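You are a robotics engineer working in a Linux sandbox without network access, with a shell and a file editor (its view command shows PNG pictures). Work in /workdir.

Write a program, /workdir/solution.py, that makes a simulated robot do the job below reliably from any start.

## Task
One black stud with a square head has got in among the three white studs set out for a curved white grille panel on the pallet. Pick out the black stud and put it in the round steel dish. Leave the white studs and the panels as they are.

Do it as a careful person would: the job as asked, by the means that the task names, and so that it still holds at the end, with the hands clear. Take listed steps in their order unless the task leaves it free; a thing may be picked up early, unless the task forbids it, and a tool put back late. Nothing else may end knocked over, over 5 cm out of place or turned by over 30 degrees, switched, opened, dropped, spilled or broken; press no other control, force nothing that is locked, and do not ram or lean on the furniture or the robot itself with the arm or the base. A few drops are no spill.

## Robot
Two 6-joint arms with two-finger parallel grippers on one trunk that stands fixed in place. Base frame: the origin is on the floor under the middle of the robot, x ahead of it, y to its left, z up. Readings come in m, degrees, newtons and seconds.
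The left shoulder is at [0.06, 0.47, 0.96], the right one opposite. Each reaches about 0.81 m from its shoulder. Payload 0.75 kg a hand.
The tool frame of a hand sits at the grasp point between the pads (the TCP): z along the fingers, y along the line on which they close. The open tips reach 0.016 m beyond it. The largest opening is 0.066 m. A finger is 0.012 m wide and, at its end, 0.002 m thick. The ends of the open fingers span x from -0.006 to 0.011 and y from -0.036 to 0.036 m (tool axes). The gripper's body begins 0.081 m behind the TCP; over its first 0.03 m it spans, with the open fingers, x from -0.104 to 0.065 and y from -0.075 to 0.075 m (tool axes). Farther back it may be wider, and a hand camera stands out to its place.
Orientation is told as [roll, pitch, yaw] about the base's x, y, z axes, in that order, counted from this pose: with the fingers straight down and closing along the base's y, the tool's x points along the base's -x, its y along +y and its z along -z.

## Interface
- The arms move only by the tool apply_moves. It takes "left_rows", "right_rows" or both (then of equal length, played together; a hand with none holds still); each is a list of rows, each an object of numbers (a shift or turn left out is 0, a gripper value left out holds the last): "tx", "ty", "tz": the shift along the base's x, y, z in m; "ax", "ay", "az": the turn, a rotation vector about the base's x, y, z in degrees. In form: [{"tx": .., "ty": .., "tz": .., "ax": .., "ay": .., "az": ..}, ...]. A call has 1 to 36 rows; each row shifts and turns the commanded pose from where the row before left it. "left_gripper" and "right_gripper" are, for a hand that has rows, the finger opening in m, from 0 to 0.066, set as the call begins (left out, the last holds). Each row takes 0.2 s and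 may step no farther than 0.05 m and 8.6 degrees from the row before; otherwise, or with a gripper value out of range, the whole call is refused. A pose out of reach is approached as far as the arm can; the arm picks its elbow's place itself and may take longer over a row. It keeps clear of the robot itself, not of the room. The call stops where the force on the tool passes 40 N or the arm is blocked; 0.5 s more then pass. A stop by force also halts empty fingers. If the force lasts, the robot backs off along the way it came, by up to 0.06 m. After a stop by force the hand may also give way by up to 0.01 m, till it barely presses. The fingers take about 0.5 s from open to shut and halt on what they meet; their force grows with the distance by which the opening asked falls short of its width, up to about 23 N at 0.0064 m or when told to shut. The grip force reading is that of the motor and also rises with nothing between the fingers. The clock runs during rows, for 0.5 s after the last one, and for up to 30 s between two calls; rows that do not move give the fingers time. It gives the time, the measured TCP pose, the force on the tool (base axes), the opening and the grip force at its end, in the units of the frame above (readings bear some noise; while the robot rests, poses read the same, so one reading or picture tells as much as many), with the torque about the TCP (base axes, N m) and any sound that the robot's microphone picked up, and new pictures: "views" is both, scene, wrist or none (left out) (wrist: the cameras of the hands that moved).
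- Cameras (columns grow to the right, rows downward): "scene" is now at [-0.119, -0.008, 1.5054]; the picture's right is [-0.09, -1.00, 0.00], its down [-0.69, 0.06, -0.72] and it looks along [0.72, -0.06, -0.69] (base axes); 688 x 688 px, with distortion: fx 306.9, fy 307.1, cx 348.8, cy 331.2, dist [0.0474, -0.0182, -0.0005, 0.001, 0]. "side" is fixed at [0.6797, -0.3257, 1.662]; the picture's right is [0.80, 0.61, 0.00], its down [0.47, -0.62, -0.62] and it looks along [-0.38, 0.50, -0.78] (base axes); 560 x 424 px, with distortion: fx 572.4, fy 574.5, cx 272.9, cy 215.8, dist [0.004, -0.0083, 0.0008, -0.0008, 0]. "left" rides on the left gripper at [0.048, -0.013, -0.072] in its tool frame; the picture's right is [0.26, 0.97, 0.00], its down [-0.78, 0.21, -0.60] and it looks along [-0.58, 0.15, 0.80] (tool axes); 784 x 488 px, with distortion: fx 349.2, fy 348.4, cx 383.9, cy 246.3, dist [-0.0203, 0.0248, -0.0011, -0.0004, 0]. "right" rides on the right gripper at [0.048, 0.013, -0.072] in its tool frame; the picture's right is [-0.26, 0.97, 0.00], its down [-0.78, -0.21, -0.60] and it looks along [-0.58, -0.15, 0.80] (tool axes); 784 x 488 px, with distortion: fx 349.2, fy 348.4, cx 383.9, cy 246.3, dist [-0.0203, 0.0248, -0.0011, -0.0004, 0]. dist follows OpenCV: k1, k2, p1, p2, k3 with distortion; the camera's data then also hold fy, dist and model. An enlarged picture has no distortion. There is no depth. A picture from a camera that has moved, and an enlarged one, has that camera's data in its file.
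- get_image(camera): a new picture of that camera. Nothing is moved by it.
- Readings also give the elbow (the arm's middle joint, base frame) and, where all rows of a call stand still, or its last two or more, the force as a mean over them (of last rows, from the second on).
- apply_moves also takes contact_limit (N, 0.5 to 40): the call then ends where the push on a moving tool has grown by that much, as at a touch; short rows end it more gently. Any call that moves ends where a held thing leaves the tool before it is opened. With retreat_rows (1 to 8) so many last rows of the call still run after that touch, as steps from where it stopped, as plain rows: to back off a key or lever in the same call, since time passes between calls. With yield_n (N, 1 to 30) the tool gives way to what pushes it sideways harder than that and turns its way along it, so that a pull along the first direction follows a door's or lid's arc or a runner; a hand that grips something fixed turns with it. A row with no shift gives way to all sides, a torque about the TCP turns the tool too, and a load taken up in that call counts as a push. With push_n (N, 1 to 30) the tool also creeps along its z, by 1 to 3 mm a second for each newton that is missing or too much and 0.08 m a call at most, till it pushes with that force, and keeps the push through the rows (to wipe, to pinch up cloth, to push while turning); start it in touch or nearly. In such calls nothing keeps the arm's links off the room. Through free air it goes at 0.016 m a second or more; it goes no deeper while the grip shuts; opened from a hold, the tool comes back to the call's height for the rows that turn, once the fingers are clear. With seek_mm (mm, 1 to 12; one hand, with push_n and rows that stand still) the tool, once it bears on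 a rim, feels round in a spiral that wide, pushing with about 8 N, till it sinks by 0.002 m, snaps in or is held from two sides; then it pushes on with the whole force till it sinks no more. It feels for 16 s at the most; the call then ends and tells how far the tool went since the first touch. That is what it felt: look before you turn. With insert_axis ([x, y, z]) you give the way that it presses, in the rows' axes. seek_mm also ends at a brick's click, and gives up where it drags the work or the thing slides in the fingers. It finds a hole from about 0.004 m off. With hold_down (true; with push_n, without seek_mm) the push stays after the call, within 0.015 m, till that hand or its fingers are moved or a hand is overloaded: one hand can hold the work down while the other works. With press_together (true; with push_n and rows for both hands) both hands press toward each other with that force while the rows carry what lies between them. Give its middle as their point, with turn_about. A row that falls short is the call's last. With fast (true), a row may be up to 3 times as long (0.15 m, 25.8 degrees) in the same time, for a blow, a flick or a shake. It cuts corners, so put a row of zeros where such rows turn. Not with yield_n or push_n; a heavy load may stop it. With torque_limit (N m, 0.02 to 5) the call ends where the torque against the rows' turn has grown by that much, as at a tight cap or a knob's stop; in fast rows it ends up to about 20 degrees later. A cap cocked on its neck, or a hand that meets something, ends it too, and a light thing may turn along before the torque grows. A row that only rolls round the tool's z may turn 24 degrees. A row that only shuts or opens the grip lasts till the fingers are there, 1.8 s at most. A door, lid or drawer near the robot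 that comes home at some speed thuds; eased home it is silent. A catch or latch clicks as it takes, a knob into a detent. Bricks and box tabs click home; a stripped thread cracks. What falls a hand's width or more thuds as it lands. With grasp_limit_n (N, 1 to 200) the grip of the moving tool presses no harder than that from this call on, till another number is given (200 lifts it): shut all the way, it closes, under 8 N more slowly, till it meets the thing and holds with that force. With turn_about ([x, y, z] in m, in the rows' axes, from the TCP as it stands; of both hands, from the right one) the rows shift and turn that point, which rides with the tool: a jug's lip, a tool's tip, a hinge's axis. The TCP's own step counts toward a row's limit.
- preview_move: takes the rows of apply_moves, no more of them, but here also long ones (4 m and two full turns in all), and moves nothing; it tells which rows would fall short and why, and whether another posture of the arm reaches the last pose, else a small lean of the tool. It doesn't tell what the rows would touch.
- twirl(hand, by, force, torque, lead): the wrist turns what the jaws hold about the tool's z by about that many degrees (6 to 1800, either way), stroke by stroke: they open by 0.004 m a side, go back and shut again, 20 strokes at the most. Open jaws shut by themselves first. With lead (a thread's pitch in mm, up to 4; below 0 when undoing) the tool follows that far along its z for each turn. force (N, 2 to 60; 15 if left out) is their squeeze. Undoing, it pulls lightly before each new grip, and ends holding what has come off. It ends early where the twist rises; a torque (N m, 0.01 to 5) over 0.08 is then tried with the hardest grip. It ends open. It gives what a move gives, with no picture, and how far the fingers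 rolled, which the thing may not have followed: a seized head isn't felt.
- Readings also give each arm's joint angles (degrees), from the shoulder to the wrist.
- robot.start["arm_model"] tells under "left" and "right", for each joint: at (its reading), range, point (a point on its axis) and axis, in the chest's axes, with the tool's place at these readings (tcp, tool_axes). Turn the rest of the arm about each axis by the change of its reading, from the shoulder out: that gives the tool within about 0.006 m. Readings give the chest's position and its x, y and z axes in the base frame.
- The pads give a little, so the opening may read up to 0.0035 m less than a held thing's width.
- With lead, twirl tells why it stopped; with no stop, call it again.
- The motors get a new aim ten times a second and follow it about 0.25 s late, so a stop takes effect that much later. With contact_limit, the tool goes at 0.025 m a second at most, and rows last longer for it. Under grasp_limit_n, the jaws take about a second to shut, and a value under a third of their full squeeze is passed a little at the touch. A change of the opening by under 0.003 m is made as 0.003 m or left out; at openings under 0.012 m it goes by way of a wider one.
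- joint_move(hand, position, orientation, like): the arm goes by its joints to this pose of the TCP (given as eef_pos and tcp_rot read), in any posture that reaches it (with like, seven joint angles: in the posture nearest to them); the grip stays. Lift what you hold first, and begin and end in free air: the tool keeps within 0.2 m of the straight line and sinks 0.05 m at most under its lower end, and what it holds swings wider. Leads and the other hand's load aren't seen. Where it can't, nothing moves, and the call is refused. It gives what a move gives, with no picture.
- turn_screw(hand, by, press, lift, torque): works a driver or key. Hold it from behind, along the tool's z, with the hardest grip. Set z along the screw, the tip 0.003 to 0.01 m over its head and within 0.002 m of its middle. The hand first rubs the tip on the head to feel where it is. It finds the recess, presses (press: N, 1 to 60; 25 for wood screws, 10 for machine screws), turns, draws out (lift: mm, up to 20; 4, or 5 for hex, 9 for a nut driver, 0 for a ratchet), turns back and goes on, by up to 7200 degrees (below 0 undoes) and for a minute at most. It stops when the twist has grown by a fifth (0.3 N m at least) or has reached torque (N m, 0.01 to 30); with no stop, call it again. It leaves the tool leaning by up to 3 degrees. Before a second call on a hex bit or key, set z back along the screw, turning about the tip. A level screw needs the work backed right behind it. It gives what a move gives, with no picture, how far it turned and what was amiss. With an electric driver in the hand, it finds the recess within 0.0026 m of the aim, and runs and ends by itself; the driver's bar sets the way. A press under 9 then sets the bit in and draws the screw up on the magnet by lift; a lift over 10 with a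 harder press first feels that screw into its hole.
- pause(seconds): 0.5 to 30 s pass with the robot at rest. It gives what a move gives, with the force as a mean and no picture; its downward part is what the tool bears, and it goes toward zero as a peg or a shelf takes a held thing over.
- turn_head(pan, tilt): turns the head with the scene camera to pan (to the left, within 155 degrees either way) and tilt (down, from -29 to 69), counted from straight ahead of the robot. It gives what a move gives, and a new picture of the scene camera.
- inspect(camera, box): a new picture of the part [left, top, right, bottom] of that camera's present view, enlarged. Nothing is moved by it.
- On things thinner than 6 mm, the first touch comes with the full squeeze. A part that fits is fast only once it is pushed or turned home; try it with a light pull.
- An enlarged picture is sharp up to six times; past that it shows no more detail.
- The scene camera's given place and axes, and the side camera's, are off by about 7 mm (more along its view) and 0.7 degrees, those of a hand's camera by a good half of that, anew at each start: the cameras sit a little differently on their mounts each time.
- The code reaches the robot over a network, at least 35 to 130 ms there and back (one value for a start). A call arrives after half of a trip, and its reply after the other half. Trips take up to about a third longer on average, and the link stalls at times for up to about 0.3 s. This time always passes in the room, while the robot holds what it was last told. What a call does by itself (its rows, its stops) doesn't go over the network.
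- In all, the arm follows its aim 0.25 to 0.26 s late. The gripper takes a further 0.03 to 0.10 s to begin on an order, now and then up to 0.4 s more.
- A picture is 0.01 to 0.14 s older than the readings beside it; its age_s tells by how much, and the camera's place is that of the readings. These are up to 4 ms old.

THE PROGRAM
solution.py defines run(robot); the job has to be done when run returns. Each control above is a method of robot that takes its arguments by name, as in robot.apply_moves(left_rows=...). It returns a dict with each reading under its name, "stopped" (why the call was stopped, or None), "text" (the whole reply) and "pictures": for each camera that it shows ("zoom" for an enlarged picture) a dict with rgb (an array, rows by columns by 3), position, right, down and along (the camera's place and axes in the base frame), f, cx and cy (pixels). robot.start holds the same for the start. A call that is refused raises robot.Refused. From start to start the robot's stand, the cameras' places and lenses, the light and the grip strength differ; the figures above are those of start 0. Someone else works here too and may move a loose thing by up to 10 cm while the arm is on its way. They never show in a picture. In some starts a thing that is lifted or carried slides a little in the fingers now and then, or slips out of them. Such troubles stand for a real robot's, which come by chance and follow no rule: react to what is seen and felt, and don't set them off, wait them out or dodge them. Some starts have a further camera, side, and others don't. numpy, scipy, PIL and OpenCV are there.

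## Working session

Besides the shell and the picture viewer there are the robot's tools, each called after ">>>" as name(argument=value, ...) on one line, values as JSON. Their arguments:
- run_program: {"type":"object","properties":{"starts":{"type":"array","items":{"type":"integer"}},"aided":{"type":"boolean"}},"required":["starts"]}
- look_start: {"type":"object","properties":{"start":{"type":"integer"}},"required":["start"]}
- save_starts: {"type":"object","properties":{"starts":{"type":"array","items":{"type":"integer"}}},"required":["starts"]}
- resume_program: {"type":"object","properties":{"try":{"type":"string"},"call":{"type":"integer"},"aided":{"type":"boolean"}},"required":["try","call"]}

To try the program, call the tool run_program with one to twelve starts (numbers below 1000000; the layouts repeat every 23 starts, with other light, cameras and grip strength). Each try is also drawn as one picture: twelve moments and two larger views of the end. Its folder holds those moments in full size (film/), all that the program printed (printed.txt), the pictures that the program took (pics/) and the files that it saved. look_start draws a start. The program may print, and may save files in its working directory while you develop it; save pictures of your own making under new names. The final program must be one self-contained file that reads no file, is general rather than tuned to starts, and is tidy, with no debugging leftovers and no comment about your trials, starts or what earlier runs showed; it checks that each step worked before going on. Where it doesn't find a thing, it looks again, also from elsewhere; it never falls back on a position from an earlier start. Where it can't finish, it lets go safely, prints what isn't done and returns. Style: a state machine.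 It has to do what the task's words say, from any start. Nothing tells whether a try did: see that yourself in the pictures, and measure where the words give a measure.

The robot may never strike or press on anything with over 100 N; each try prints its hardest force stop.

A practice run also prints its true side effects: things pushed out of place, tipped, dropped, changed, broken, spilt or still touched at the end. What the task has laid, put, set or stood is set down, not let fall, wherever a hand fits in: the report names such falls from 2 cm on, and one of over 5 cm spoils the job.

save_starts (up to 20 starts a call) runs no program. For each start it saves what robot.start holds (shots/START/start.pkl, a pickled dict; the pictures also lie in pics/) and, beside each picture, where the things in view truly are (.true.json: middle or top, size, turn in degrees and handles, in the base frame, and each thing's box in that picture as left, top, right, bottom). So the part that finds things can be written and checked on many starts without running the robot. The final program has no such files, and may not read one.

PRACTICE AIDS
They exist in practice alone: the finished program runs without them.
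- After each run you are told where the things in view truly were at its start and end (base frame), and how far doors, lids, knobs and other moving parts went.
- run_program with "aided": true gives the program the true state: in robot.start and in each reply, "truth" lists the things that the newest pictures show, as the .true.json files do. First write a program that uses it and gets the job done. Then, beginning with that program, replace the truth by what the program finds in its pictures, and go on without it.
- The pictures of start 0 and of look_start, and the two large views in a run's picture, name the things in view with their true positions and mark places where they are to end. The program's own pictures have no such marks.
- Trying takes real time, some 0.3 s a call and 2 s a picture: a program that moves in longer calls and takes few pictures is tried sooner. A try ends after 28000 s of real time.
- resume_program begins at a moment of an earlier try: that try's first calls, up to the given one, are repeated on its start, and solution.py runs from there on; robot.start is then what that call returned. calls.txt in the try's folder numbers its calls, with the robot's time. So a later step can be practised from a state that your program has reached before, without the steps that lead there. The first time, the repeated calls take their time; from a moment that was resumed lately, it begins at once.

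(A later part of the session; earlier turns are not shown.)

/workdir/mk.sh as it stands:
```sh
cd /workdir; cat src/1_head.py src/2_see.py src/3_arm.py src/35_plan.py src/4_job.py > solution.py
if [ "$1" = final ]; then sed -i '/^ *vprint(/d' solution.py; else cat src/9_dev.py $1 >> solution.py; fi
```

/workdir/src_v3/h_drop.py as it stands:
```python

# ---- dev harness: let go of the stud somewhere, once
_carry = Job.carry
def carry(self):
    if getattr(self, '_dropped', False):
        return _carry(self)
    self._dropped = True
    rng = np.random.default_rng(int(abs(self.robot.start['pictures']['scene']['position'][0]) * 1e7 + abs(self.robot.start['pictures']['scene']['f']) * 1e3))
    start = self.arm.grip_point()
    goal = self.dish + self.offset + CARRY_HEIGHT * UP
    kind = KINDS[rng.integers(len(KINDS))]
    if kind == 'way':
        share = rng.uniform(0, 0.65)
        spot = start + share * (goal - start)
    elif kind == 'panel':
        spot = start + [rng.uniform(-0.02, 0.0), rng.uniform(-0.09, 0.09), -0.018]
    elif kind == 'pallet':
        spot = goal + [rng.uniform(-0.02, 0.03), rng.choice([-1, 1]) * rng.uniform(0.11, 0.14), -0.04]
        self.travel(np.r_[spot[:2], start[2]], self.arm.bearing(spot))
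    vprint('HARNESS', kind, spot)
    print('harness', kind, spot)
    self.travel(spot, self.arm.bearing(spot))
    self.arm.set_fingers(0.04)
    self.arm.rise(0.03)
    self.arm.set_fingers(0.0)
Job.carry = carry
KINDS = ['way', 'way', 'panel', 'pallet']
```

```bash
cd /workdir && cat src/3_arm.py src/35_plan.py
```

```text
# ---------------------------------------------------------------- moving

WAIST, SHOULDER, ELBOW, ROLL, PITCH, TWIST = range(6)
REAL_JOINTS = [0, 1, 3, 4, 5, 6]
TOOL_DOWN = np.diag([-1.0, 1.0, -1.0])
GRIP_PLACE = np.array([0.003, 0.0, 0.006])  # where in the tool frame the stud's head is held
WIDEST_OPENING = 0.066
PARKED = np.radians([10, -10, 45, 0, 100, 0])
STEEPEST = np.radians(92)
ELBOW_SHARE = 0.3  # how much of the shoulder's turn the elbow follows
SINKING = np.array([0, 1, ELBOW_SHARE, 0, 0, 0]) / 0.8  # turns that lower the hand, per metre


class Setback(Exception):
    """A step did not work."""


def heading_of(tool):
    """The level direction in which the fingers lean."""
    return unit(np.cross(tool[:, 1], UP))


def steepness(tool):
    """How far the fingers point below the level."""
    return np.arctan2(-tool[2, 2], tool[:, 2] @ heading_of(tool))


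class Arm:
    """One arm, moved by its joints so that their sag and friction can be allowed for."""

    def __init__(self, robot, hand):
        self.robot, self.hand = robot, hand
        model, chest = robot.start["arm_model"][hand], np.array(robot.start["chest position"])
        self.zero = np.radians(model["at"])[REAL_JOINTS]
        self.pivots = np.array(model["point"])[REAL_JOINTS] + chest
        self.hinges = unit(np.array(model["axis"])[REAL_JOINTS])
        self.home = (model["tcp"] + chest,
                     Rotation.from_matrix(np.transpose(model["tool_axes"])).as_matrix())
        # The elbow stays bent and the wrist never flips.
        self.limits = np.radians(model["range"])[REAL_JOINTS]
        self.limits[[ELBOW, ROLL, PITCH], 0] = np.radians([20, -80, 12])
        self.limits[ROLL, 1] = np.radians(80)
        # Command less reading after a move each way; kept up to date as the arm works.
        self.lag = {"down": np.radians([0, -0.5, -0.5, 0, -0.2, 0]),
                    "up": np.radians([0, -3.0, -0.3, 0, -0.4, 0])}
        self.way = "up"
        self.tilt = np.eye(3)  # the turn from the tool's axes as read to the true ones
        self.shut = False
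        self.read(robot.start)
        self.command = self.angles

    def pose(self, angles):
        tcp, tool = self.home
        turns = turn(self.hinges * (angles - self.zero)[:, None])
        for rotation, pivot in zip(turns[::-1], self.pivots[::-1]):
            tcp, tool = pivot + rotation @ (tcp - pivot), rotation @ tool
        return tcp, tool

    def true_pose(self, angles):
        tcp, tool = self.pose(angles)
        return tcp, self.tilt @ tool

    def read(self, reply):
        """Take in the readings; the angles come from the pose, which is told more finely."""
        self.tcp = np.array(reply[self.hand + "_eef_pos"])
        self.tool = Rotation.from_euler(
            "xyz", reply[self.hand + "_tcp_rot"], degrees=True).as_matrix() @ TOOL_DOWN
        self.gap = reply[self.hand + "_finger_gap"]
        told = np.radians(reply[self.hand + "_joint angles"])[REAL_JOINTS]

        def errors(angles):
            tcp, tool = self.pose(angles)
            return np.r_[(tcp - self.tcp) / 0.2, (tool - self.tool).ravel(), (angles - told) / 5]

        self.angles = least_squares(errors, told, method="lm").x

    def holds(self):
        return self.shut and self.gap > 0.008

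    def grip_point(self):
        return self.tcp + self.tilt @ self.tool @ GRIP_PLACE

    def bearing(self, point):
        return unit((point - self.pivots[SHOULDER]) * [1, 1, 0])

    def angles_for(self, point, heading, elbow=None):
        """Angles that put the grip place at a point, or None if it is out of reach.

        The fingers close level and lean toward the heading. The elbow takes the given
        angle, or else follows the shoulder; it bends more where the point is near.
        """
        def solve(last_condition):
            def errors(angles):
                tcp, tool = self.true_pose(angles)
                return np.r_[(tcp + tool @ GRIP_PLACE - point) / 0.2,
                             tool[:, 1] - np.cross(UP, heading), last_condition(angles, tool)]

            fit = least_squares(errors, np.radians([40, 45, 35, 0, 70, 0]),
                                bounds=self.limits.T, max_nfev=40)
            return fit.x if np.abs(fit.fun).max() < 0.002 else None

        def elbow_error(angles, _):
            following = self.angles[ELBOW] + ELBOW_SHARE * (angles - self.angles)[SHOULDER]
            return angles[ELBOW] - (elbow or following)

        angles = solve(elbow_error)
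        if angles is None or steepness(self.true_pose(angles)[1]) > STEEPEST:
            angles = solve(lambda _, tool: steepness(tool) - STEEPEST)
        return angles

    def go_to(self, point, heading, elbow=None):
        angles = self.angles_for(point, heading, elbow)
        if angles is None:
            raise Setback("the place is out of reach")
        self.move(angles)

    def move(self, goal, learn=True):
        """Go to these angles.

        Near full stretch, the friction of a shoulder and an elbow that turn against
        each other reads as a large force. So they take turns, the raising one first.
        """
        step = (goal - self.angles)[[SHOULDER, ELBOW]]
        if step.min() < -0.04 and step.max() > 0.04:
            via = self.angles.copy()
            via[[SHOULDER, ELBOW]] += np.minimum(step, 0)
            self.way = "up"
            self.drive(via + self.lag["up"])
            step = np.maximum(step, 0)
        sinking = step @ [1, 0.6]
        if abs(sinking) > 0.004:
            self.way = "down" if sinking > 0 else "up"
        self.drive(goal + self.lag[self.way])
        lag = self.command - self.angles
        if learn and np.abs(lag - self.lag[self.way]).max() < np.radians(2.5):
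            self.lag[self.way] = lag

    def rise(self, height):
        self.move(self.angles - height * SINKING)

    def touch_down(self, depth):
        """Go on sinking in small steps till the hand is held up; tells whether it was."""
        def lag():
            return self.tcp[2] - self.pose(self.command)[0][2]

        free = lag()
        for _ in range(round(depth / 0.005)):
            self.drive(self.command + 0.005 * SINKING)
            if lag() > free + 0.006:
                self.drive(self.command - 0.005 * SINKING)
                return True
        return False

    def park(self):
        """Go to the side, out of the head camera's way."""
        if np.abs(self.angles - PARKED).max() > 0.1:
            self.move(PARKED, learn=False)

    def drive(self, command):
        tcp, tool = self.pose(command)
        orientation = Rotation.from_matrix(tool @ TOOL_DOWN).as_euler("xyz", degrees=True)
        self.command = command
        self.call(self.robot.joint_move, hand=self.hand, position=tcp.tolist(),
                  orientation=orientation.tolist(),
                  like=np.insert(np.degrees(command), 2, 0).tolist())

    def set_fingers(self, opening):
        self.shut = opening == 0
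        if abs(opening - self.gap) > 0.003:
            self.call(self.robot.apply_moves, **{self.hand + "_rows": [{"tz": 0.0}] * 3,
                                                 self.hand + "_gripper": float(opening)})

    def call(self, control, **arguments):
        """Make a move and check it. As friction alone can stop it, it is taken up again twice."""
        for _ in range(3):
            reply = control(**arguments)
            self.read(reply)
            if self.shut and not self.holds():
                raise Setback("the fingers hold nothing")
            if not reply["stopped"]:
                return
        raise Setback(reply["stopped"])


# ---------------------------------------------------------------- choosing a grip

REACH_ELBOW, GRIP_ELBOW = np.radians([27, 30])
LOWEST_GRIP = 0.0135  # the grip place's height at which the fingertips just clear the ground
FINGER_ROOM = 0.007
FINGER_BACK = 1e-3 * np.array([[4, 2, 16], [12, 9, 0], [16, 17, -20], [-15, 15, -20]])
CAMERA_EDGE = 1e-3 * np.array([[65, -25, -76], [65, 0, -76], [65, 25, -76]])
SIGHT_LINE = np.linspace(GRIP_PLACE, [0.048, 0.0, -0.072], 20)

Grip = namedtuple("Grip", "cost arm heading steep shift opening")


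def posts(tops, radius):
    """Obstacles as upright posts: the middle of the top, and the radius."""
    return np.c_[tops, np.full(len(tops), radius)]


def clearance(points, obstacles):
    """The least distance from the points to the posts; below 0 inside one."""
    gaps = points[:, None] - obstacles[:, :3]
    aside, above = np.linalg.norm(gaps[..., :2], axis=2) - obstacles[:, 3], gaps[..., 2]
    outside = np.hypot(np.maximum(aside, 0), np.maximum(above, 0))
    return np.where(outside > 0, outside, np.maximum(aside, above)).min(initial=1.0)


def rate_grip(arm, swing, stud, obstacles):
    """The grip that comes in so many degrees off the arm's own line, or None."""
    heading = turn(np.radians(swing) * UP) @ arm.bearing(stud.head)
    across = np.cross(UP, heading)
    extent = np.concatenate(posed_solids(stud.rest, stud.pose)) @ across
    shift = across * (extent.min() + extent.max()) / 2 + UP * max(LOWEST_GRIP - stud.rest.height, 0)
    opening = np.ptp(extent) + 2 * FINGER_ROOM
    angles = arm.angles_for(stud.head + shift, heading, GRIP_ELBOW)
    if angles is None:
        return None
    tcp, tool = arm.true_pose(angles)
    steep = steepness(tool)
    finger = np.concatenate([FINGER_BACK + [0, opening / 2 - way, 0] for way in (0, FINGER_ROOM)])
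    raised = obstacles[obstacles[:, 2] > stud.head[2] - stud.rest.height + 0.005]
    finger_room = clearance(tcp + np.r_[finger, finger * [1, -1, 1]] @ tool.T, raised)
    sight_room = clearance(tcp + SIGHT_LINE @ tool.T, raised)
    camera_room = clearance(tcp + CAMERA_EDGE @ tool.T, obstacles)
    if steep < np.radians(15) or min(finger_room, camera_room) < -0.004:
        return None
    skew = abs((np.degrees(np.arctan2(heading[1], heading[0])) - stud.pose[2] + 90) % 180 - 90)
    if stud.rest in (LYING, TILTED):
        cost = min((skew / 15) ** 2, 4 + ((90 - skew) / 15) ** 2)
    else:
        cost = (min(skew, 90 - skew) / 45) ** 2
    cost += (max(45 - np.degrees(steep), 0) / 10) ** 2 + (swing / 80) ** 2
    for room, wanted in ((finger_room, 0.012), (sight_room, 0.012), (camera_room, 0.008)):
        cost += (max(wanted - room, 0) / 0.004) ** 2
    return Grip(cost, arm, heading, steep, shift, opening)


def choose_grip(arms, stud, obstacles):
    """The best way to take the stud: steep, square to it and clear of the obstacles."""
    grips = [grip for arm, swing in product(arms, range(-90, 91, 10))
             if (grip := rate_grip(arm, swing, stud, obstacles))]
    if not grips:
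        raise Setback("no hand can get at the stud")
    return min(grips, key=lambda grip: grip.cost)
```

```bash
cd /workdir && cat src/4_job.py
```

```text
# ---------------------------------------------------------------- the cameras

CLOSE, MEDIUM, WIDE = 57, 100, 150  # half sides of the head camera's enlargements, in pixels


def enlarge(robot, camera, whole, pixel, half):
    size = np.array(whole.grey.shape[::-1])
    middle = np.clip(pixel, half, size - half)
    box = np.r_[middle - half, middle + half].astype(int).tolist()
    return View(robot.inspect(camera=camera, box=box)["pictures"]["zoom"])


class HeadCamera:
    """The scene camera. Its places are good to a centimetre or two."""

    def __init__(self, robot):
        self.robot = robot
        self.tilt, self.level, self.whole = np.eye(3), None, None
        self.holes = np.empty((0, 3))  # the panel's holes that have been seen

    def aim(self, pan, tilt):
        self.whole = View(self.robot.turn_head(pan=pan, tilt=tilt)["pictures"]["scene"])

    def look(self, half, point=None):
        """A picture enlarged round a point, or else round the middle of the view."""
        pixel = self.whole.lens[:2, 2] if point is None else self.whole.pixels(point)
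        view = enlarge(self.robot, "scene", self.whole, pixel, half)
        view.axes = self.tilt @ view.axes
        return view

    def look_at_panel(self):
        """A close picture, or None if it does not show the panel."""
        view = self.look(CLOSE)
        panel = fit_panel(view, 0.003)
        if not panel:
            return None
        if self.level is None:
            self.tilt, self.level = panel.tilt, view.origin[2] - panel.drop
            view.axes = panel.tilt @ view.axes
        holes = view.onto_level(view.origin + panel.holes, self.level)
        self.holes = merged(self.holes, holes, HOLE_PITCH / 2)
        return view


class HandCamera:
    """A hand's camera. It tells places as they truly lie from the TCP's reading."""

    def __init__(self, robot, arm):
        self.robot, self.arm = robot, arm
        self.shifts, self.level = [], None

    def look(self, point, with_panel=True):
        """A picture enlarged round a point; the panel in it gives its level and the hand's tilt."""
        arm = self.arm
        whole = View(self.robot.get_image(camera=arm.hand)["pictures"][arm.hand])
        share, shift = fit_fingers(whole, arm.tcp, arm.tool, arm.gap)
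        if share > 0.5:
            self.shifts.append(shift)
        shift = np.median(self.shifts, axis=0) if self.shifts else np.zeros(3)
        view = enlarge(self.robot, arm.hand, whole, whole.pixels(point), 170)
        panel = with_panel and (fit_panel(view, 0.1) or fit_panel(whole, 0.1))
        if panel:
            arm.tilt = panel.tilt
        view.axes = arm.tilt @ view.axes
        view.origin = arm.tcp + arm.tilt @ (view.origin + arm.tool @ shift - arm.tcp)
        if panel:
            self.level = view.origin[2] - panel.drop
        vprint("  look", len(self.shifts), shift * 1e3, panel and len(panel.holes), np.degrees(Rotation.from_matrix(arm.tilt).as_rotvec()), self.level)
        hide_fingers(view, arm.tcp, arm.tilt @ arm.tool, arm.gap)
        return view


# ---------------------------------------------------------------- the job

HEAD_POSES = ((0, 37), (14, 39), (-14, 39), (0, 44))  # pan and tilt, in degrees
STAND_OFFS = (0.095, 0.055, 0.028)
SIGHT_REACH = 0.04  # how far the head's place for the stud may be off
GRIP_TOLERANCE = np.array([0.004, 0.003, 0.004])  # in the tool's axes
CARRY_HEIGHT = 0.045
MOST_SETBACKS = 8

# The least scores of a match. The pallet has black parts that are much like a fallen stud.
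STUD_FOUND, FALLEN_STUD_FOUND, STUD_TRACKED, DISH_FOUND = 0.35, 0.55, 0.22, 0.44


class Job:
    """The state machine. Each state is a method that returns the next state."""

    def __init__(self, robot):
        self.robot = robot
        self.arms = [Arm(robot, hand) for hand in ("left", "right")]
        self.head = HeadCamera(robot)
        self.cameras = {arm: HandCamera(robot, arm) for arm in self.arms}
        self.setbacks = 0
        self.first_view = None
        self.dish = None  # the middle of its rim, as the head sees it
        self.white_feet = np.empty((0, 3))  # where the head has seen white studs
        self.offset = np.zeros(3)  # a place as the hand sees it, less as the head sees it
        self.stud = self.obstacles = None  # as the hand sees them
        self.depth = 0.0  # how far below the panel's face the stud rests
        self.arm = self.camera = self.grip = None

    def run(self):
        state = self.clear_view
        while state:
            vprint("STATE", state.__name__)
            try:
                state = state()
            except (Setback, self.robot.Refused) as trouble:
                print(f"Setback in {state.__name__}: {trouble}")
                vprint(f"SETBACK {state.__name__}: {trouble}")
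                state = self.recover

    # Steps that the states share.

    def plan(self, arms):
        self.grip = choose_grip(arms, self.stud, self.obstacles)
        self.arm, self.camera = self.grip.arm, self.cameras[self.grip.arm]
        vprint("  plan", self.arm.hand, self.grip.cost, np.degrees(np.arctan2(*self.grip.heading[1::-1])), np.degrees(self.grip.steep), self.grip.opening)
        self.arm.set_fingers(self.grip.opening)

    def stand_off(self, distance, elbow=None):
        """Go so far from the grip, on a steep line behind and above it."""
        slope = max(self.grip.steep, np.radians(50))
        away = np.sin(slope) * UP - np.cos(slope) * self.grip.heading
        self.arm.go_to(self.stud.head + self.grip.shift + distance * away, self.grip.heading, elbow)

    def head_height(self):
        """The height of the resting stud's head, as the hand sees it."""
        return self.camera.level - self.depth + self.stud.rest.height

    def shift_places(self, shift):
        self.offset = self.offset + shift
        self.stud = self.stud._replace(head=self.stud.head + shift)
        self.obstacles = self.obstacles + np.r_[shift, 0]

    def follow(self, view, head, plane):
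        self.stud = refine(view, self.stud._replace(head=head), plane, 0.012)
        vprint("  follow", self.stud, (self.stud.head + self.grip.shift - self.arm.grip_point()) @ self.arm.tilt @ self.arm.tool * 1e3)
        if self.stud.score < STUD_TRACKED:
            raise Setback("the stud is no longer where it was")

    def dish_has_moved(self):
        """Look at the dish again, and keep its place up to date."""
        view = self.head.look(MEDIUM, self.dish)
        score, dish = find_dish(view, self.dish, 0.13)
        vprint("  head dish", score, dish)
        if score < max(DISH_FOUND, 1.15 * find_dish(view, self.dish, 0.008)[0]):
            return False
        self.dish = dish
        return True

    def travel(self, place, heading):
        """Carry the stud over a place, in short moves so that its way does not sag."""
        start, first = self.arm.grip_point(), heading_of(self.arm.tool)
        goal = np.r_[place[:2], self.carry_height()]
        count = int(np.linalg.norm(goal - start) / 0.07) + 1
        for share in np.arange(1, count + 1) / count:
            self.arm.go_to(start + share * (goal - start), unit(first + share * (heading - first)))

    def carry_height(self):
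        """The height at which the held stud clears all that stands on its way to the dish."""
        way = np.linspace(self.stud.head, self.dish + self.offset, 30)
        gaps = np.linalg.norm(way[:, None, :2] - self.obstacles[:, :2], axis=2).min(0)
        tops = self.obstacles[gaps < self.obstacles[:, 3] + 0.015, 2]
        return tops.max(initial=self.camera.level) + CARRY_HEIGHT

    def on_panel(self, points):
        """Which of the points, as the head sees them, lie over the panel next to the dish."""
        close = np.linalg.norm(points - self.dish, axis=1) < 0.4
        return close & over_panel(points, self.head.holes)

    def spot_on_panel(self, view, near):
        """Look for the stud in a picture of the panel; tells whether it is there."""
        stud = find_stud(view, near, 0.25, self.on_panel)
        vprint("  studs", stud)
        if stud.score < STUD_FOUND:
            return False
        feet = find_white_studs(view, stud.head - stud.rest.height * UP, 0.12)
        apart = np.linalg.norm((feet - stud.head)[:, :2], axis=1) > 0.021
        self.white_feet = merged(self.white_feet, feet[apart & self.on_panel(feet)], BODY_HALF)
        vprint("  whites", (self.white_feet - stud.head)[:, :2].ravel())
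        self.note_stud(stud, 0.0)
        return True

    def note_stud(self, stud, depth):
        """Take a find over, with what stands round it."""
        obstacles = np.r_[posts(self.white_feet + CAP_TOP * UP, 0.012),
                          posts(self.head.holes, 0.018),
                          posts(self.dish + DISH_RADIUS * circle(48), 0.003)]
        self.stud, self.depth = stud._replace(head=stud.head + self.offset), depth
        self.obstacles = obstacles + np.r_[self.offset, 0]

    # The states.

    def clear_view(self):
        """Let go, and take both hands out of the way."""
        if self.arm:
            self.arm.set_fingers(self.grip.opening)
            self.arm.rise(0.1)
            self.arm = None
        for arm in self.arms:
            arm.park()
        return self.survey

    def survey(self):
        """Find the dish. The job is done once the stud is seen in it."""
        for pose in HEAD_POSES:
            self.head.aim(*pose)
            if self.head.level is None and not self.head.look_at_panel():
                continue
            view = self.head.look(WIDE)
            self.first_view = self.first_view or view
            score, self.dish = find_dish(view, view.middle(self.head.level), 0.45)
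            vprint("  dish", score, self.dish)
            if score < DISH_FOUND:
                continue
            if stud_in_dish(self.head.look(CLOSE, self.dish), self.dish):
                return self.end("Done: the black stud is in the dish.")
            if self.setbacks >= MOST_SETBACKS:
                return self.end("Not done: the black stud is not in the dish, after many attempts.")
            return self.search_panel
        return self.end("Not done: the dish was not found.")

    def search_panel(self):
        for pose in HEAD_POSES:
            self.head.aim(*pose)
            view = self.head.look_at_panel()
            if view and self.spot_on_panel(view, view.middle(self.head.level)):
                return self.reach
        return self.search_pallet

    def search_pallet(self):
        """Look for a fallen stud where the pallet has darkened since the first picture."""
        self.head.aim(*HEAD_POSES[0])
        middle = self.dish + (BODY_HALF - PALLET_DEPTH) * UP
        for spot in darkened(self.first_view, self.head.look(WIDE), middle, 0.3):
            stud = find_stud(self.head.look(CLOSE, spot), spot - BODY_HALF * UP, 0.02)
            vprint("  studs", stud)
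            if stud.score > FALLEN_STUD_FOUND:
                self.note_stud(stud, PALLET_DEPTH)
                return self.reach
        return self.search_by_hand

    def search_by_hand(self):
        """Look over the panel from close by, with the camera of the nearer hand."""
        arm = min(self.arms, key=lambda arm: np.linalg.norm(self.dish - arm.pivots[SHOULDER]))
        camera, middle = self.cameras[arm], np.median(self.head.holes, axis=0)
        heading = unit(unit(middle - self.dish) + arm.bearing(self.dish) / 3)
        arm.set_fingers(WIDEST_OPENING)
        arm.go_to(self.dish + self.offset + 0.12 * UP, heading, REACH_ELBOW)
        view = camera.look(middle + self.offset)
        arm.park()
        if camera.level is not None:
            self.offset[2] = camera.level - self.head.level
            view.origin = view.origin - self.offset
            if self.spot_on_panel(view, middle):
                return self.reach
        return self.end("Not done: the black stud was not found, and is not in the dish.")

    def reach(self):
        self.plan(self.arms)
        self.stand_off(STAND_OFFS[0], REACH_ELBOW)
        return self.sight

    def sight(self):
        """Find the stud with the hand camera; failing that, once more from a better place."""
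        for last in (False, True):
            view = self.camera.look(self.stud.head)
            if self.camera.level is not None:
                self.shift_places((self.head_height() - self.stud.head[2]) * UP)
                stud = find_again(view, self.stud, SIGHT_REACH)
                vprint("  sight", stud)
                if stud.score < STUD_FOUND and not self.depth:
                    stud = find_stud(view, self.stud.head - self.stud.rest.height * UP, SIGHT_REACH)
                    vprint("  sight anew", stud)
                if stud.score > STUD_FOUND:
                    self.shift_places((stud.head - self.stud.head) * [1, 1, 0])
                    self.stud = stud
                    self.plan([self.arm])
                    return self.approach
            if not last:
                self.stand_off(0.8 * STAND_OFFS[0])
        raise Setback("the hand camera does not see the stud")

    def approach(self):
        for distance in STAND_OFFS[1:]:
            self.stand_off(distance)
            view = self.camera.look(self.stud.head)
            self.follow(view, np.r_[self.stud.head[:2], self.head_height()], np.eye(3))
        return self.align

    def align(self):
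        """Move on till the hand camera shows the stud's head between the pads."""
        for _ in range(6):
            self.stand_off(0.0)
            view = self.camera.look(self.stud.head, with_panel=False)
            self.follow(view, self.stud.head, facing(view, self.stud.head))
            miss = self.stud.head + self.grip.shift - self.arm.grip_point()
            if np.all(np.abs(miss @ self.arm.tilt @ self.arm.tool) < GRIP_TOLERANCE):
                return self.take
        raise Setback("the fingers do not settle round the stud")

    def take(self):
        """From here on, each move of the arm checks that the stud is still held."""
        self.arm.set_fingers(0.0)
        return self.lift

    def lift(self):
        self.arm.rise(max(self.carry_height() - self.arm.grip_point()[2], 0) + 0.003)
        return self.carry

    def carry(self):
        self.dish_has_moved()
        rim = self.dish + self.offset
        self.travel(rim, self.arm.bearing(rim))
        if self.dish_has_moved():
            raise Setback("the dish has moved")
        return self.lower

    def lower(self):
        rim = self.dish + self.offset
        self.arm.go_to(rim + (0.032 - RESTING_DEPTH) * UP, self.arm.bearing(rim))
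        if not self.arm.touch_down(0.06) or self.arm.grip_point()[2] > rim[2] + 0.004:
            raise Setback("the dish's floor was not felt")
        if self.dish_has_moved():
            raise Setback("the dish has moved")
        return self.clear_view

    def recover(self):
        self.setbacks += 1
        if self.setbacks > MOST_SETBACKS + 3:
            return self.end("Not done: the arm does not move as told.")
        if not (self.arm and self.arm.holds()) or self.setbacks > MOST_SETBACKS + 1:
            return self.clear_view
        return self.lift if self.setbacks < MOST_SETBACKS else self.put_back

    def put_back(self):
        """Set the stud down where it was taken, before giving up."""
        self.lift()
        self.travel(self.stud.head, self.grip.heading)
        self.stand_off(0.012)
        self.arm.touch_down(0.03)
        return self.clear_view

    @staticmethod
    def end(message):
        print(message)


def run(robot):
    Job(robot).run()
```

```bash
cd /workdir && sh mk.sh final && python -m pyflakes solution.py 2>&1 | head; awk 'length>100{print FILENAME": "FNR": "length}' solution.py; grep -n "vprint\|truth\|pickle\|open(" solution.py; wc -l solution.py; python -c "import solution"; cp solution.py final_v4.py
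```

```text
python3.13: No module named pyflakes
solution.py: 356: 103
solution.py: 405: 102
1024 solution.py
```

>>> run_program(starts=[100,101,102,103,104,105,106,107,108,109,110,111])

```text
start 100: the program ran to its end; ended at 52 s after 44 calls; force stops 0; side effects: none; picture: runs/024_start100/film.png
truly, at the start (base frame, m): grille stud middle [0.663, -0.003, 0.974], turned -90.0 degrees; steel parts dish middle [0.48, 0.03, 0.941], turned -90.0 degrees; left-hand grille panel middle [0.608, 0.029, 0.953], turned -90.0 degrees
truly, at the end (base frame, m): grille stud middle [0.498, 0.044, 0.943], turned -44.0 degrees; steel parts dish middle [0.48, 0.03, 0.941], turned -90.0 degrees
Done: the black stud is in the dish.

start 101: the program ran to its end; ended at 61 s after 47 calls; force stops 0; side effects: none; picture: runs/024_start101/film.png
truly, at the start (base frame, m): grille stud middle [0.613, -0.003, 0.974], turned -90.0 degrees; steel parts dish middle [0.43, 0.03, 0.941], turned -90.0 degrees; left-hand grille panel middle [0.558, 0.029, 0.953], turned -90.0 degrees; grille stud middle [0.654, 0.029, 0.974], turned -90.0 degrees; grille stud middle [0.653, 0.001, 0.974], turned -90.0 degrees; grille stud middle [0.651, -0.027, 0.974], turned -90.0 degrees
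truly, at the end (base frame, m): grille stud middle [0.441, 0.044, 0.943], turned -23.0 degrees; steel parts dish middle [0.43, 0.03, 0.941], turned -90.0 degrees
Done: the black stud is in the dish.

start 102: the program ran to its end; ended at 61 s after 55 calls; force stops 0; side effects: none; picture: runs/024_start102/film.png
truly, at the start (base frame, m): grille stud middle [0.663, 0.047, 0.974], turned -90.0 degrees; steel parts dish middle [0.48, 0.08, 0.941], turned -90.0 degrees; left-hand grille panel middle [0.608, 0.079, 0.953], turned -90.0 degrees; grille stud middle [0.704, 0.079, 0.974], turned -90.0 degrees
truly, at the end (base frame, m): grille stud middle [0.476, 0.08, 0.943], turned -153.0 degrees; steel parts dish middle [0.48, 0.08, 0.941], turned -90.0 degrees
Done: the black stud is in the dish.

start 103: the program ran to its end; ended at 53 s after 46 calls; force stops 0; side effects: none; picture: runs/024_start103/film.png
truly, at the start (base frame, m): grille stud middle [0.663, -0.003, 0.974], turned -90.0 degrees; steel parts dish middle [0.48, 0.03, 0.941], turned -90.0 degrees; left-hand grille panel middle [0.608, 0.029, 0.953], turned -90.0 degrees
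truly, at the end (base frame, m): grille stud middle [0.487, 0.026, 0.943], turned -38.0 degrees; steel parts dish middle [0.48, 0.03, 0.941], turned -90.0 degrees
Done: the black stud is in the dish.

start 104: the program ran to its end; ended at 58 s after 45 calls; force stops 0; side effects: none; picture: runs/024_start104/film.png
truly, at the start (base frame, m): grille stud middle [0.613, -0.003, 0.974], turned -90.0 degrees; steel parts dish middle [0.43, 0.03, 0.941], turned -90.0 degrees; left-hand grille panel middle [0.558, 0.029, 0.953], turned -90.0 degrees; grille stud middle [0.654, 0.029, 0.974], turned -90.0 degrees; grille stud middle [0.653, 0.001, 0.974], turned -90.0 degrees; grille stud middle [0.651, -0.027, 0.974], turned -90.0 degrees
truly, at the end (base frame, m): grille stud middle [0.453, 0.015, 0.943], turned -155.0 degrees; steel parts dish middle [0.43, 0.03, 0.941], turned -90.0 degrees
Done: the black stud is in the dish.

start 105: the program ran to its end; ended at 55 s after 47 calls; force stops 0; side effects: none; picture: runs/024_start105/film.png
truly, at the start (base frame, m): grille stud middle [0.663, 0.047, 0.974], turned -90.0 degrees; steel parts dish middle [0.48, 0.08, 0.941], turned -90.0 degrees; left-hand grille panel middle [0.608, 0.079, 0.953], turned -90.0 degrees
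truly, at the end (base frame, m): grille stud middle [0.478, 0.087, 0.943], turned -131.0 degrees; steel parts dish middle [0.48, 0.08, 0.941], turned -90.0 degrees
Done: the black stud is in the dish.

start 106: the program ran to its end; ended at 54 s after 45 calls; force stops 0; side effects: none; picture: runs/024_start106/film.png
truly, at the start (base frame, m): grille stud middle [0.663, -0.003, 0.974], turned -90.0 degrees; steel parts dish middle [0.48, 0.03, 0.941], turned -90.0 degrees; left-hand grille panel middle [0.608, 0.029, 0.953], turned -90.0 degrees
truly, at the end (base frame, m): grille stud middle [0.512, 0.039, 0.943], turned -39.0 degrees; steel parts dish middle [0.48, 0.03, 0.941], turned -90.0 degrees
Done: the black stud is in the dish.

start 107: the program ran to its end; ended at 55 s after 46 calls; force stops 0; side effects: none; picture: runs/024_start107/film.png
truly, at the start (base frame, m): grille stud middle [0.613, -0.003, 0.974], turned -90.0 degrees; steel parts dish middle [0.43, 0.03, 0.941], turned -90.0 degrees; left-hand grille panel middle [0.558, 0.029, 0.953], turned -90.0 degrees; grille stud middle [0.654, 0.029, 0.974], turned -90.0 degrees; grille stud middle [0.653, 0.001, 0.974], turned -90.0 degrees; grille stud middle [0.651, -0.027, 0.974], turned -90.0 degrees
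truly, at the end (base frame, m): grille stud middle [0.437, 0.028, 0.943], turned -165.0 degrees; steel parts dish middle [0.43, 0.03, 0.941], turned -90.0 degrees
Done: the black stud is in the dish.

start 108: the program ran to its end; ended at 57 s after 47 calls; force stops 0; side effects: none; picture: runs/024_start108/film.png
truly, at the start (base frame, m): grille stud middle [0.663, 0.047, 0.974], turned -90.0 degrees; steel parts dish middle [0.48, 0.08, 0.941], turned -90.0 degrees; left-hand grille panel middle [0.608, 0.079, 0.953], turned -90.0 degrees
truly, at the end (base frame, m): grille stud middle [0.488, 0.08, 0.943], turned -132.0 degrees; steel parts dish middle [0.48, 0.08, 0.941], turned -90.0 degrees
Done: the black stud is in the dish.

start 109: the program ran to its end; ended at 56 s after 46 calls; force stops 0; side effects: none; picture: runs/024_start109/film.png
truly, at the start (base frame, m): grille stud middle [0.663, -0.003, 0.974], turned -90.0 degrees; steel parts dish middle [0.48, 0.03, 0.941], turned -90.0 degrees; left-hand grille panel middle [0.608, 0.029, 0.953], turned -90.0 degrees
truly, at the end (base frame, m): grille stud middle [0.496, 0.028, 0.943], turned -122.0 degrees; steel parts dish middle [0.48, 0.03, 0.941], turned -90.0 degrees
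Done: the black stud is in the dish.

start 110: the program ran to its end; ended at 56 s after 47 calls; force stops 0; side effects: none; picture: runs/024_start110/film.png
truly, at the start (base frame, m): grille stud middle [0.663, -0.003, 0.974], turned -90.0 degrees; steel parts dish middle [0.48, 0.03, 0.941], turned -90.0 degrees; left-hand grille panel middle [0.608, 0.029, 0.953], turned -90.0 degrees
truly, at the end (base frame, m): grille stud middle [0.491, 0.019, 0.943], turned -152.0 degrees; steel parts dish middle [0.48, 0.03, 0.941], turned -90.0 degrees
Done: the black stud is in the dish.

start 111: the program ran to its end; ended at 56 s after 46 calls; force stops 0; side effects: none; picture: runs/024_start111/film.png
truly, at the start (base frame, m): grille stud middle [0.663, -0.003, 0.974], turned -90.0 degrees; steel parts dish middle [0.48, 0.03, 0.941], turned -90.0 degrees; left-hand grille panel middle [0.608, 0.029, 0.953], turned -90.0 degrees
truly, at the end (base frame, m): grille stud middle [0.492, 0.038, 0.943], turned -41.0 degrees; steel parts dish middle [0.48, 0.03, 0.941], turned -90.0 degrees
Done: the black stud is in the dish.
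```

View /workdir/runs/024_start106/film.png

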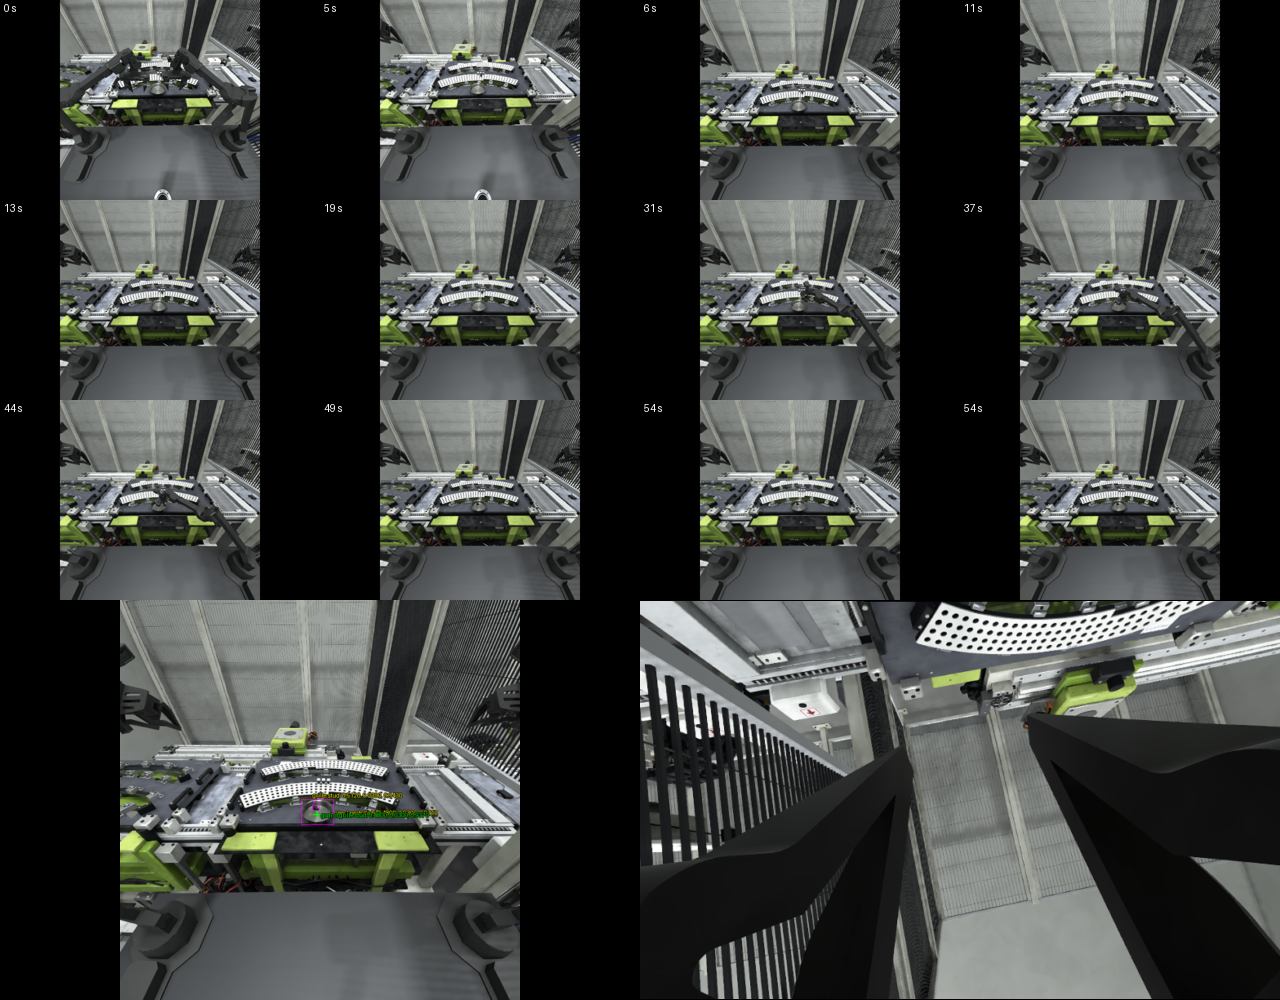

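```bash
cd /workdir && ls runs/024_start106 runs/024_start106/film runs/024_start106/pics; cat runs/024_start106/calls.txt; cat src/9_dev.py src/h_drop.py src/h_lay.py
```

```text
runs/024_start106:
calls.txt
film
film.png
pics
printed.txt
solution.py

runs/024_start106/film:
00_0s.png
01_5s.png
02_6s.png
03_11s.png
04_13s.png
05_19s.png
06_31s.png
07_37s.png
08_44s.png
09_49s.png
10_54s.png
11_54s.png

runs/024_start106/pics:
000_left.json
000_left.png
000_right.json
000_right.png
000_scene.json
000_scene.png
000_side.json
000_side.png
005_scene.json
005_scene.png
006_zoom.json
006_zoom.png
007_zoom.json
007_zoom.png
008_zoom.json
008_zoom.png
010_scene.json
010_scene.png
011_zoom.json
011_zoom.png
016_right.json
016_right.png
017_zoom.json
017_zoom.png
020_right.json
020_right.png
021_zoom.json
021_zoom.png
023_right.json
023_right.png
024_zoom.json
024_zoom.png
026_right.json
026_right.png
027_zoom.json
027_zoom.png
031_zoom.json
031_zoom.png
035_zoom.json
035_zoom.png
044_zoom.json
044_zoom.png
050_scene.json
050_scene.png
051_zoom.json
051_zoom.png
052_zoom.json
052_zoom.png
1 1.8 s joint_move
2 3.3 s joint_move
3 5.0 s joint_move
4 6.2 s turn_head
5 6.3 s inspect
6 6.5 s inspect
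7 11.4 s inspect
8 12.5 s turn_head
9 12.6 s inspect
10 19.3 s apply_moves
11 20.5 s joint_move
12 22.4 s joint_move
13 22.5 s get_image
14 23.1 s inspect
15 25.3 s joint_move
16 25.4 s get_image
17 26.0 s inspect
18 27.1 s joint_move
19 27.2 s get_image
20 27.8 s inspect
21 28.8 s joint_move
22 28.9 s get_image
23 29.5 s inspect
24 31.0 s apply_moves
25 31.9 s joint_move
26 31.9 s inspect
27 33.4 s joint_move
28 34.4 s joint_move
29 35.4 s joint_move
30 35.5 s inspect
31 36.7 s joint_move
32 37.5 s joint_move
33 38.2 s joint_move
34 39.0 s joint_move
35 39.8 s joint_move
36 40.6 s joint_move
37 41.4 s joint_move
38 41.5 s inspect
39 44.0 s apply_moves
40 44.9 s joint_move
41 46.8 s joint_move
42 48.3 s joint_move
43 49.4 s turn_head
44 49.5 s inspect
45 54.4 s inspect


# ---- dev logging
import pickle as _pk, traceback as _tb, builtins as _bi
_out = open('verbose.txt', 'w')
def vprint(*a):
    a = [round(float(x), 4) if isinstance(x, float) else x for x in a]
    _bi.print(*a, file=_out, flush=True)
np.set_printoptions(precision=4, suppress=True, linewidth=200)
Rest.__repr__ = lambda s: s.name
Stud.__repr__ = lambda s: f'<{s.score:.2f} {s.head} {s.rest} {s.pose}>'
class _Log:
    def __init__(s, r):
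        s._r = r; s.start = r.start; s.Refused = r.Refused; s.log = []
    def __getattr__(s, n):
        f = getattr(s._r, n)
        def g(**k):
            r = f(**k)
            rec = dict(r); rec['pictures'] = {c: {a: (cv2.imencode('.png', np.asarray(b))[1] if a == 'rgb' else b) for a, b in p.items()} for c, p in r.get('pictures', {}).items()}
            s.log.append((n, k, rec))
            h = k.get('hand') or next((h for h in ('left', 'right') if h + '_rows' in k), None)
            if h:
                vprint('   ', len(s.log), n[:5], h[0], 't', r['t'], r[h + '_eef_pos'], r[h + '_joint angles'], 'F', round(float(np.linalg.norm(r[h + '_contact_force']))), 'gap', r[h + '_finger_gap'], r['stopped'] or '')
            tr = [(t['name'][:6], t['centre'], t.get('tilt'), t.get('yaw')) for t in r.get('truth', [])[:2]]
            if tr and tr != s.__dict__.get('tr'):
                vprint('      truth', tr); s.tr = tr
            return r
        return g
_run = run
def run(robot):
    r = _Log(robot)
    try:
        _run(r)
    except Exception:
        print(_tb.format_exc())
    _pk.dump(r.log, open('log.pkl', 'wb'))

# ---- dev harness: let go of the stud somewhere, once
_carry = Job.carry
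def _rng(robot):
    return np.random.default_rng(int(abs(robot.start['pictures']['scene']['position'][0]) * 1e7 + abs(robot.start['pictures']['scene']['f']) * 1e3))
def _go(self, spot):
    start = self.arm.grip_point()
    n = int(np.linalg.norm(spot - start) / 0.07) + 1
    for k in range(1, n + 1):
        p = start + k / n * (spot - start)
        self.arm.go_to(p, self.arm.bearing(p))
def carry(self):
    if getattr(self, '_dropped', False):
        return _carry(self)
    rng = _rng(self.robot)
    start = np.r_[self.stud.head[:2], self.carry_height()]
    goal = np.r_[(self.dish + self.offset)[:2], start[2]]
    kind = KINDS[rng.integers(len(KINDS))]
    if kind == 'way':
        spot = start + rng.uniform(0, 0.04) * (goal - start)
    elif kind == 'panel':
        spot = start + [rng.uniform(-0.01, 0.0), rng.uniform(-0.06, 0.06), -0.015]
    elif kind == 'pallet':
        spot = goal + [rng.uniform(-0.02, 0.02), rng.choice([-1, 1]) * rng.uniform(0.11, 0.14), -0.05]
        _go(self, np.r_[spot[:2], start[2]])
    vprint('HARNESS', kind, spot)
    _go(self, spot)
    print('harness', kind)
    self._dropped = True
    self.arm.set_fingers(0.04)
    self.arm.rise(0.03)
    self.arm.set_fingers(0.0)
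    raise Setback('harness')
Job.carry = carry
KINDS = ['way', 'way', 'panel']

# ---- dev harness: lay the stud on its side somewhere on the panel, once
_carry = Job.carry
def _rng(robot):
    return np.random.default_rng(int(abs(robot.start['pictures']['scene']['position'][0]) * 1e7 + abs(robot.start['pictures']['scene']['f']) * 1e3))
def carry(self):
    if getattr(self, '_dropped', False):
        return _carry(self)
    self._dropped = True
    rng = _rng(self.robot)
    arm = self.arm
    side = 1 if arm.hand == 'left' else -1
    spot = np.r_[self.stud.head[:2], self.carry_height()] + [rng.uniform(-0.015, 0.005), side * rng.uniform(0.0, 0.08), 0]
    heading = arm.bearing(spot)
    arm.go_to(spot, heading)
    twist = np.zeros(6); twist[5] = rng.choice([-1, 1]) * np.radians(50)
    arm.move(arm.angles + twist, learn=False)
    arm.move(arm.angles + (arm.grip_point()[2] - self.camera.level - 0.026) * SINKING, learn=False)
    vprint('HARNESS', spot)
    arm.set_fingers(0.032)
    arm.rise(0.04)
    raise Setback('harness')
Job.carry = carry
_rate = rate_grip
def rate_grip(arm, swing, stud, obstacles):
    g = _rate(arm, swing, stud, obstacles)
    if g and stud.rest is LYING:
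        skew = abs((np.degrees(np.arctan2(g.heading[1], g.heading[0])) - stud.pose[2] + 90) % 180 - 90)
        if skew > 65: g = g._replace(cost=g.cost - 7)
    return g
```

```bash
cd /workdir && cat > mont.py <<'E'
import sys,glob,cv2,numpy as np
run=sys.argv[1]
tiles=[]
for d in sorted(glob.glob(f'runs/{run}_start*')):
    z=sorted(glob.glob(d+'/pics/*_zoom.png'))
    im=cv2.resize(cv2.imread(z[-1]),(380,380),interpolation=cv2.INTER_AREA)
    cv2.putText(im,d.split('start')[1],(5,370),0,0.8,(0,255,255),2)
    tiles.append(im)
while len(tiles)%4: tiles.append(np.zeros_like(tiles[0]))
cv2.imwrite(f'mont_{run}.png',np.vstack([np.hstack(tiles[i:i+4]) for i in range(0,len(tiles),4)]))
E
python mont.py 024
```

```text
(no output)
```

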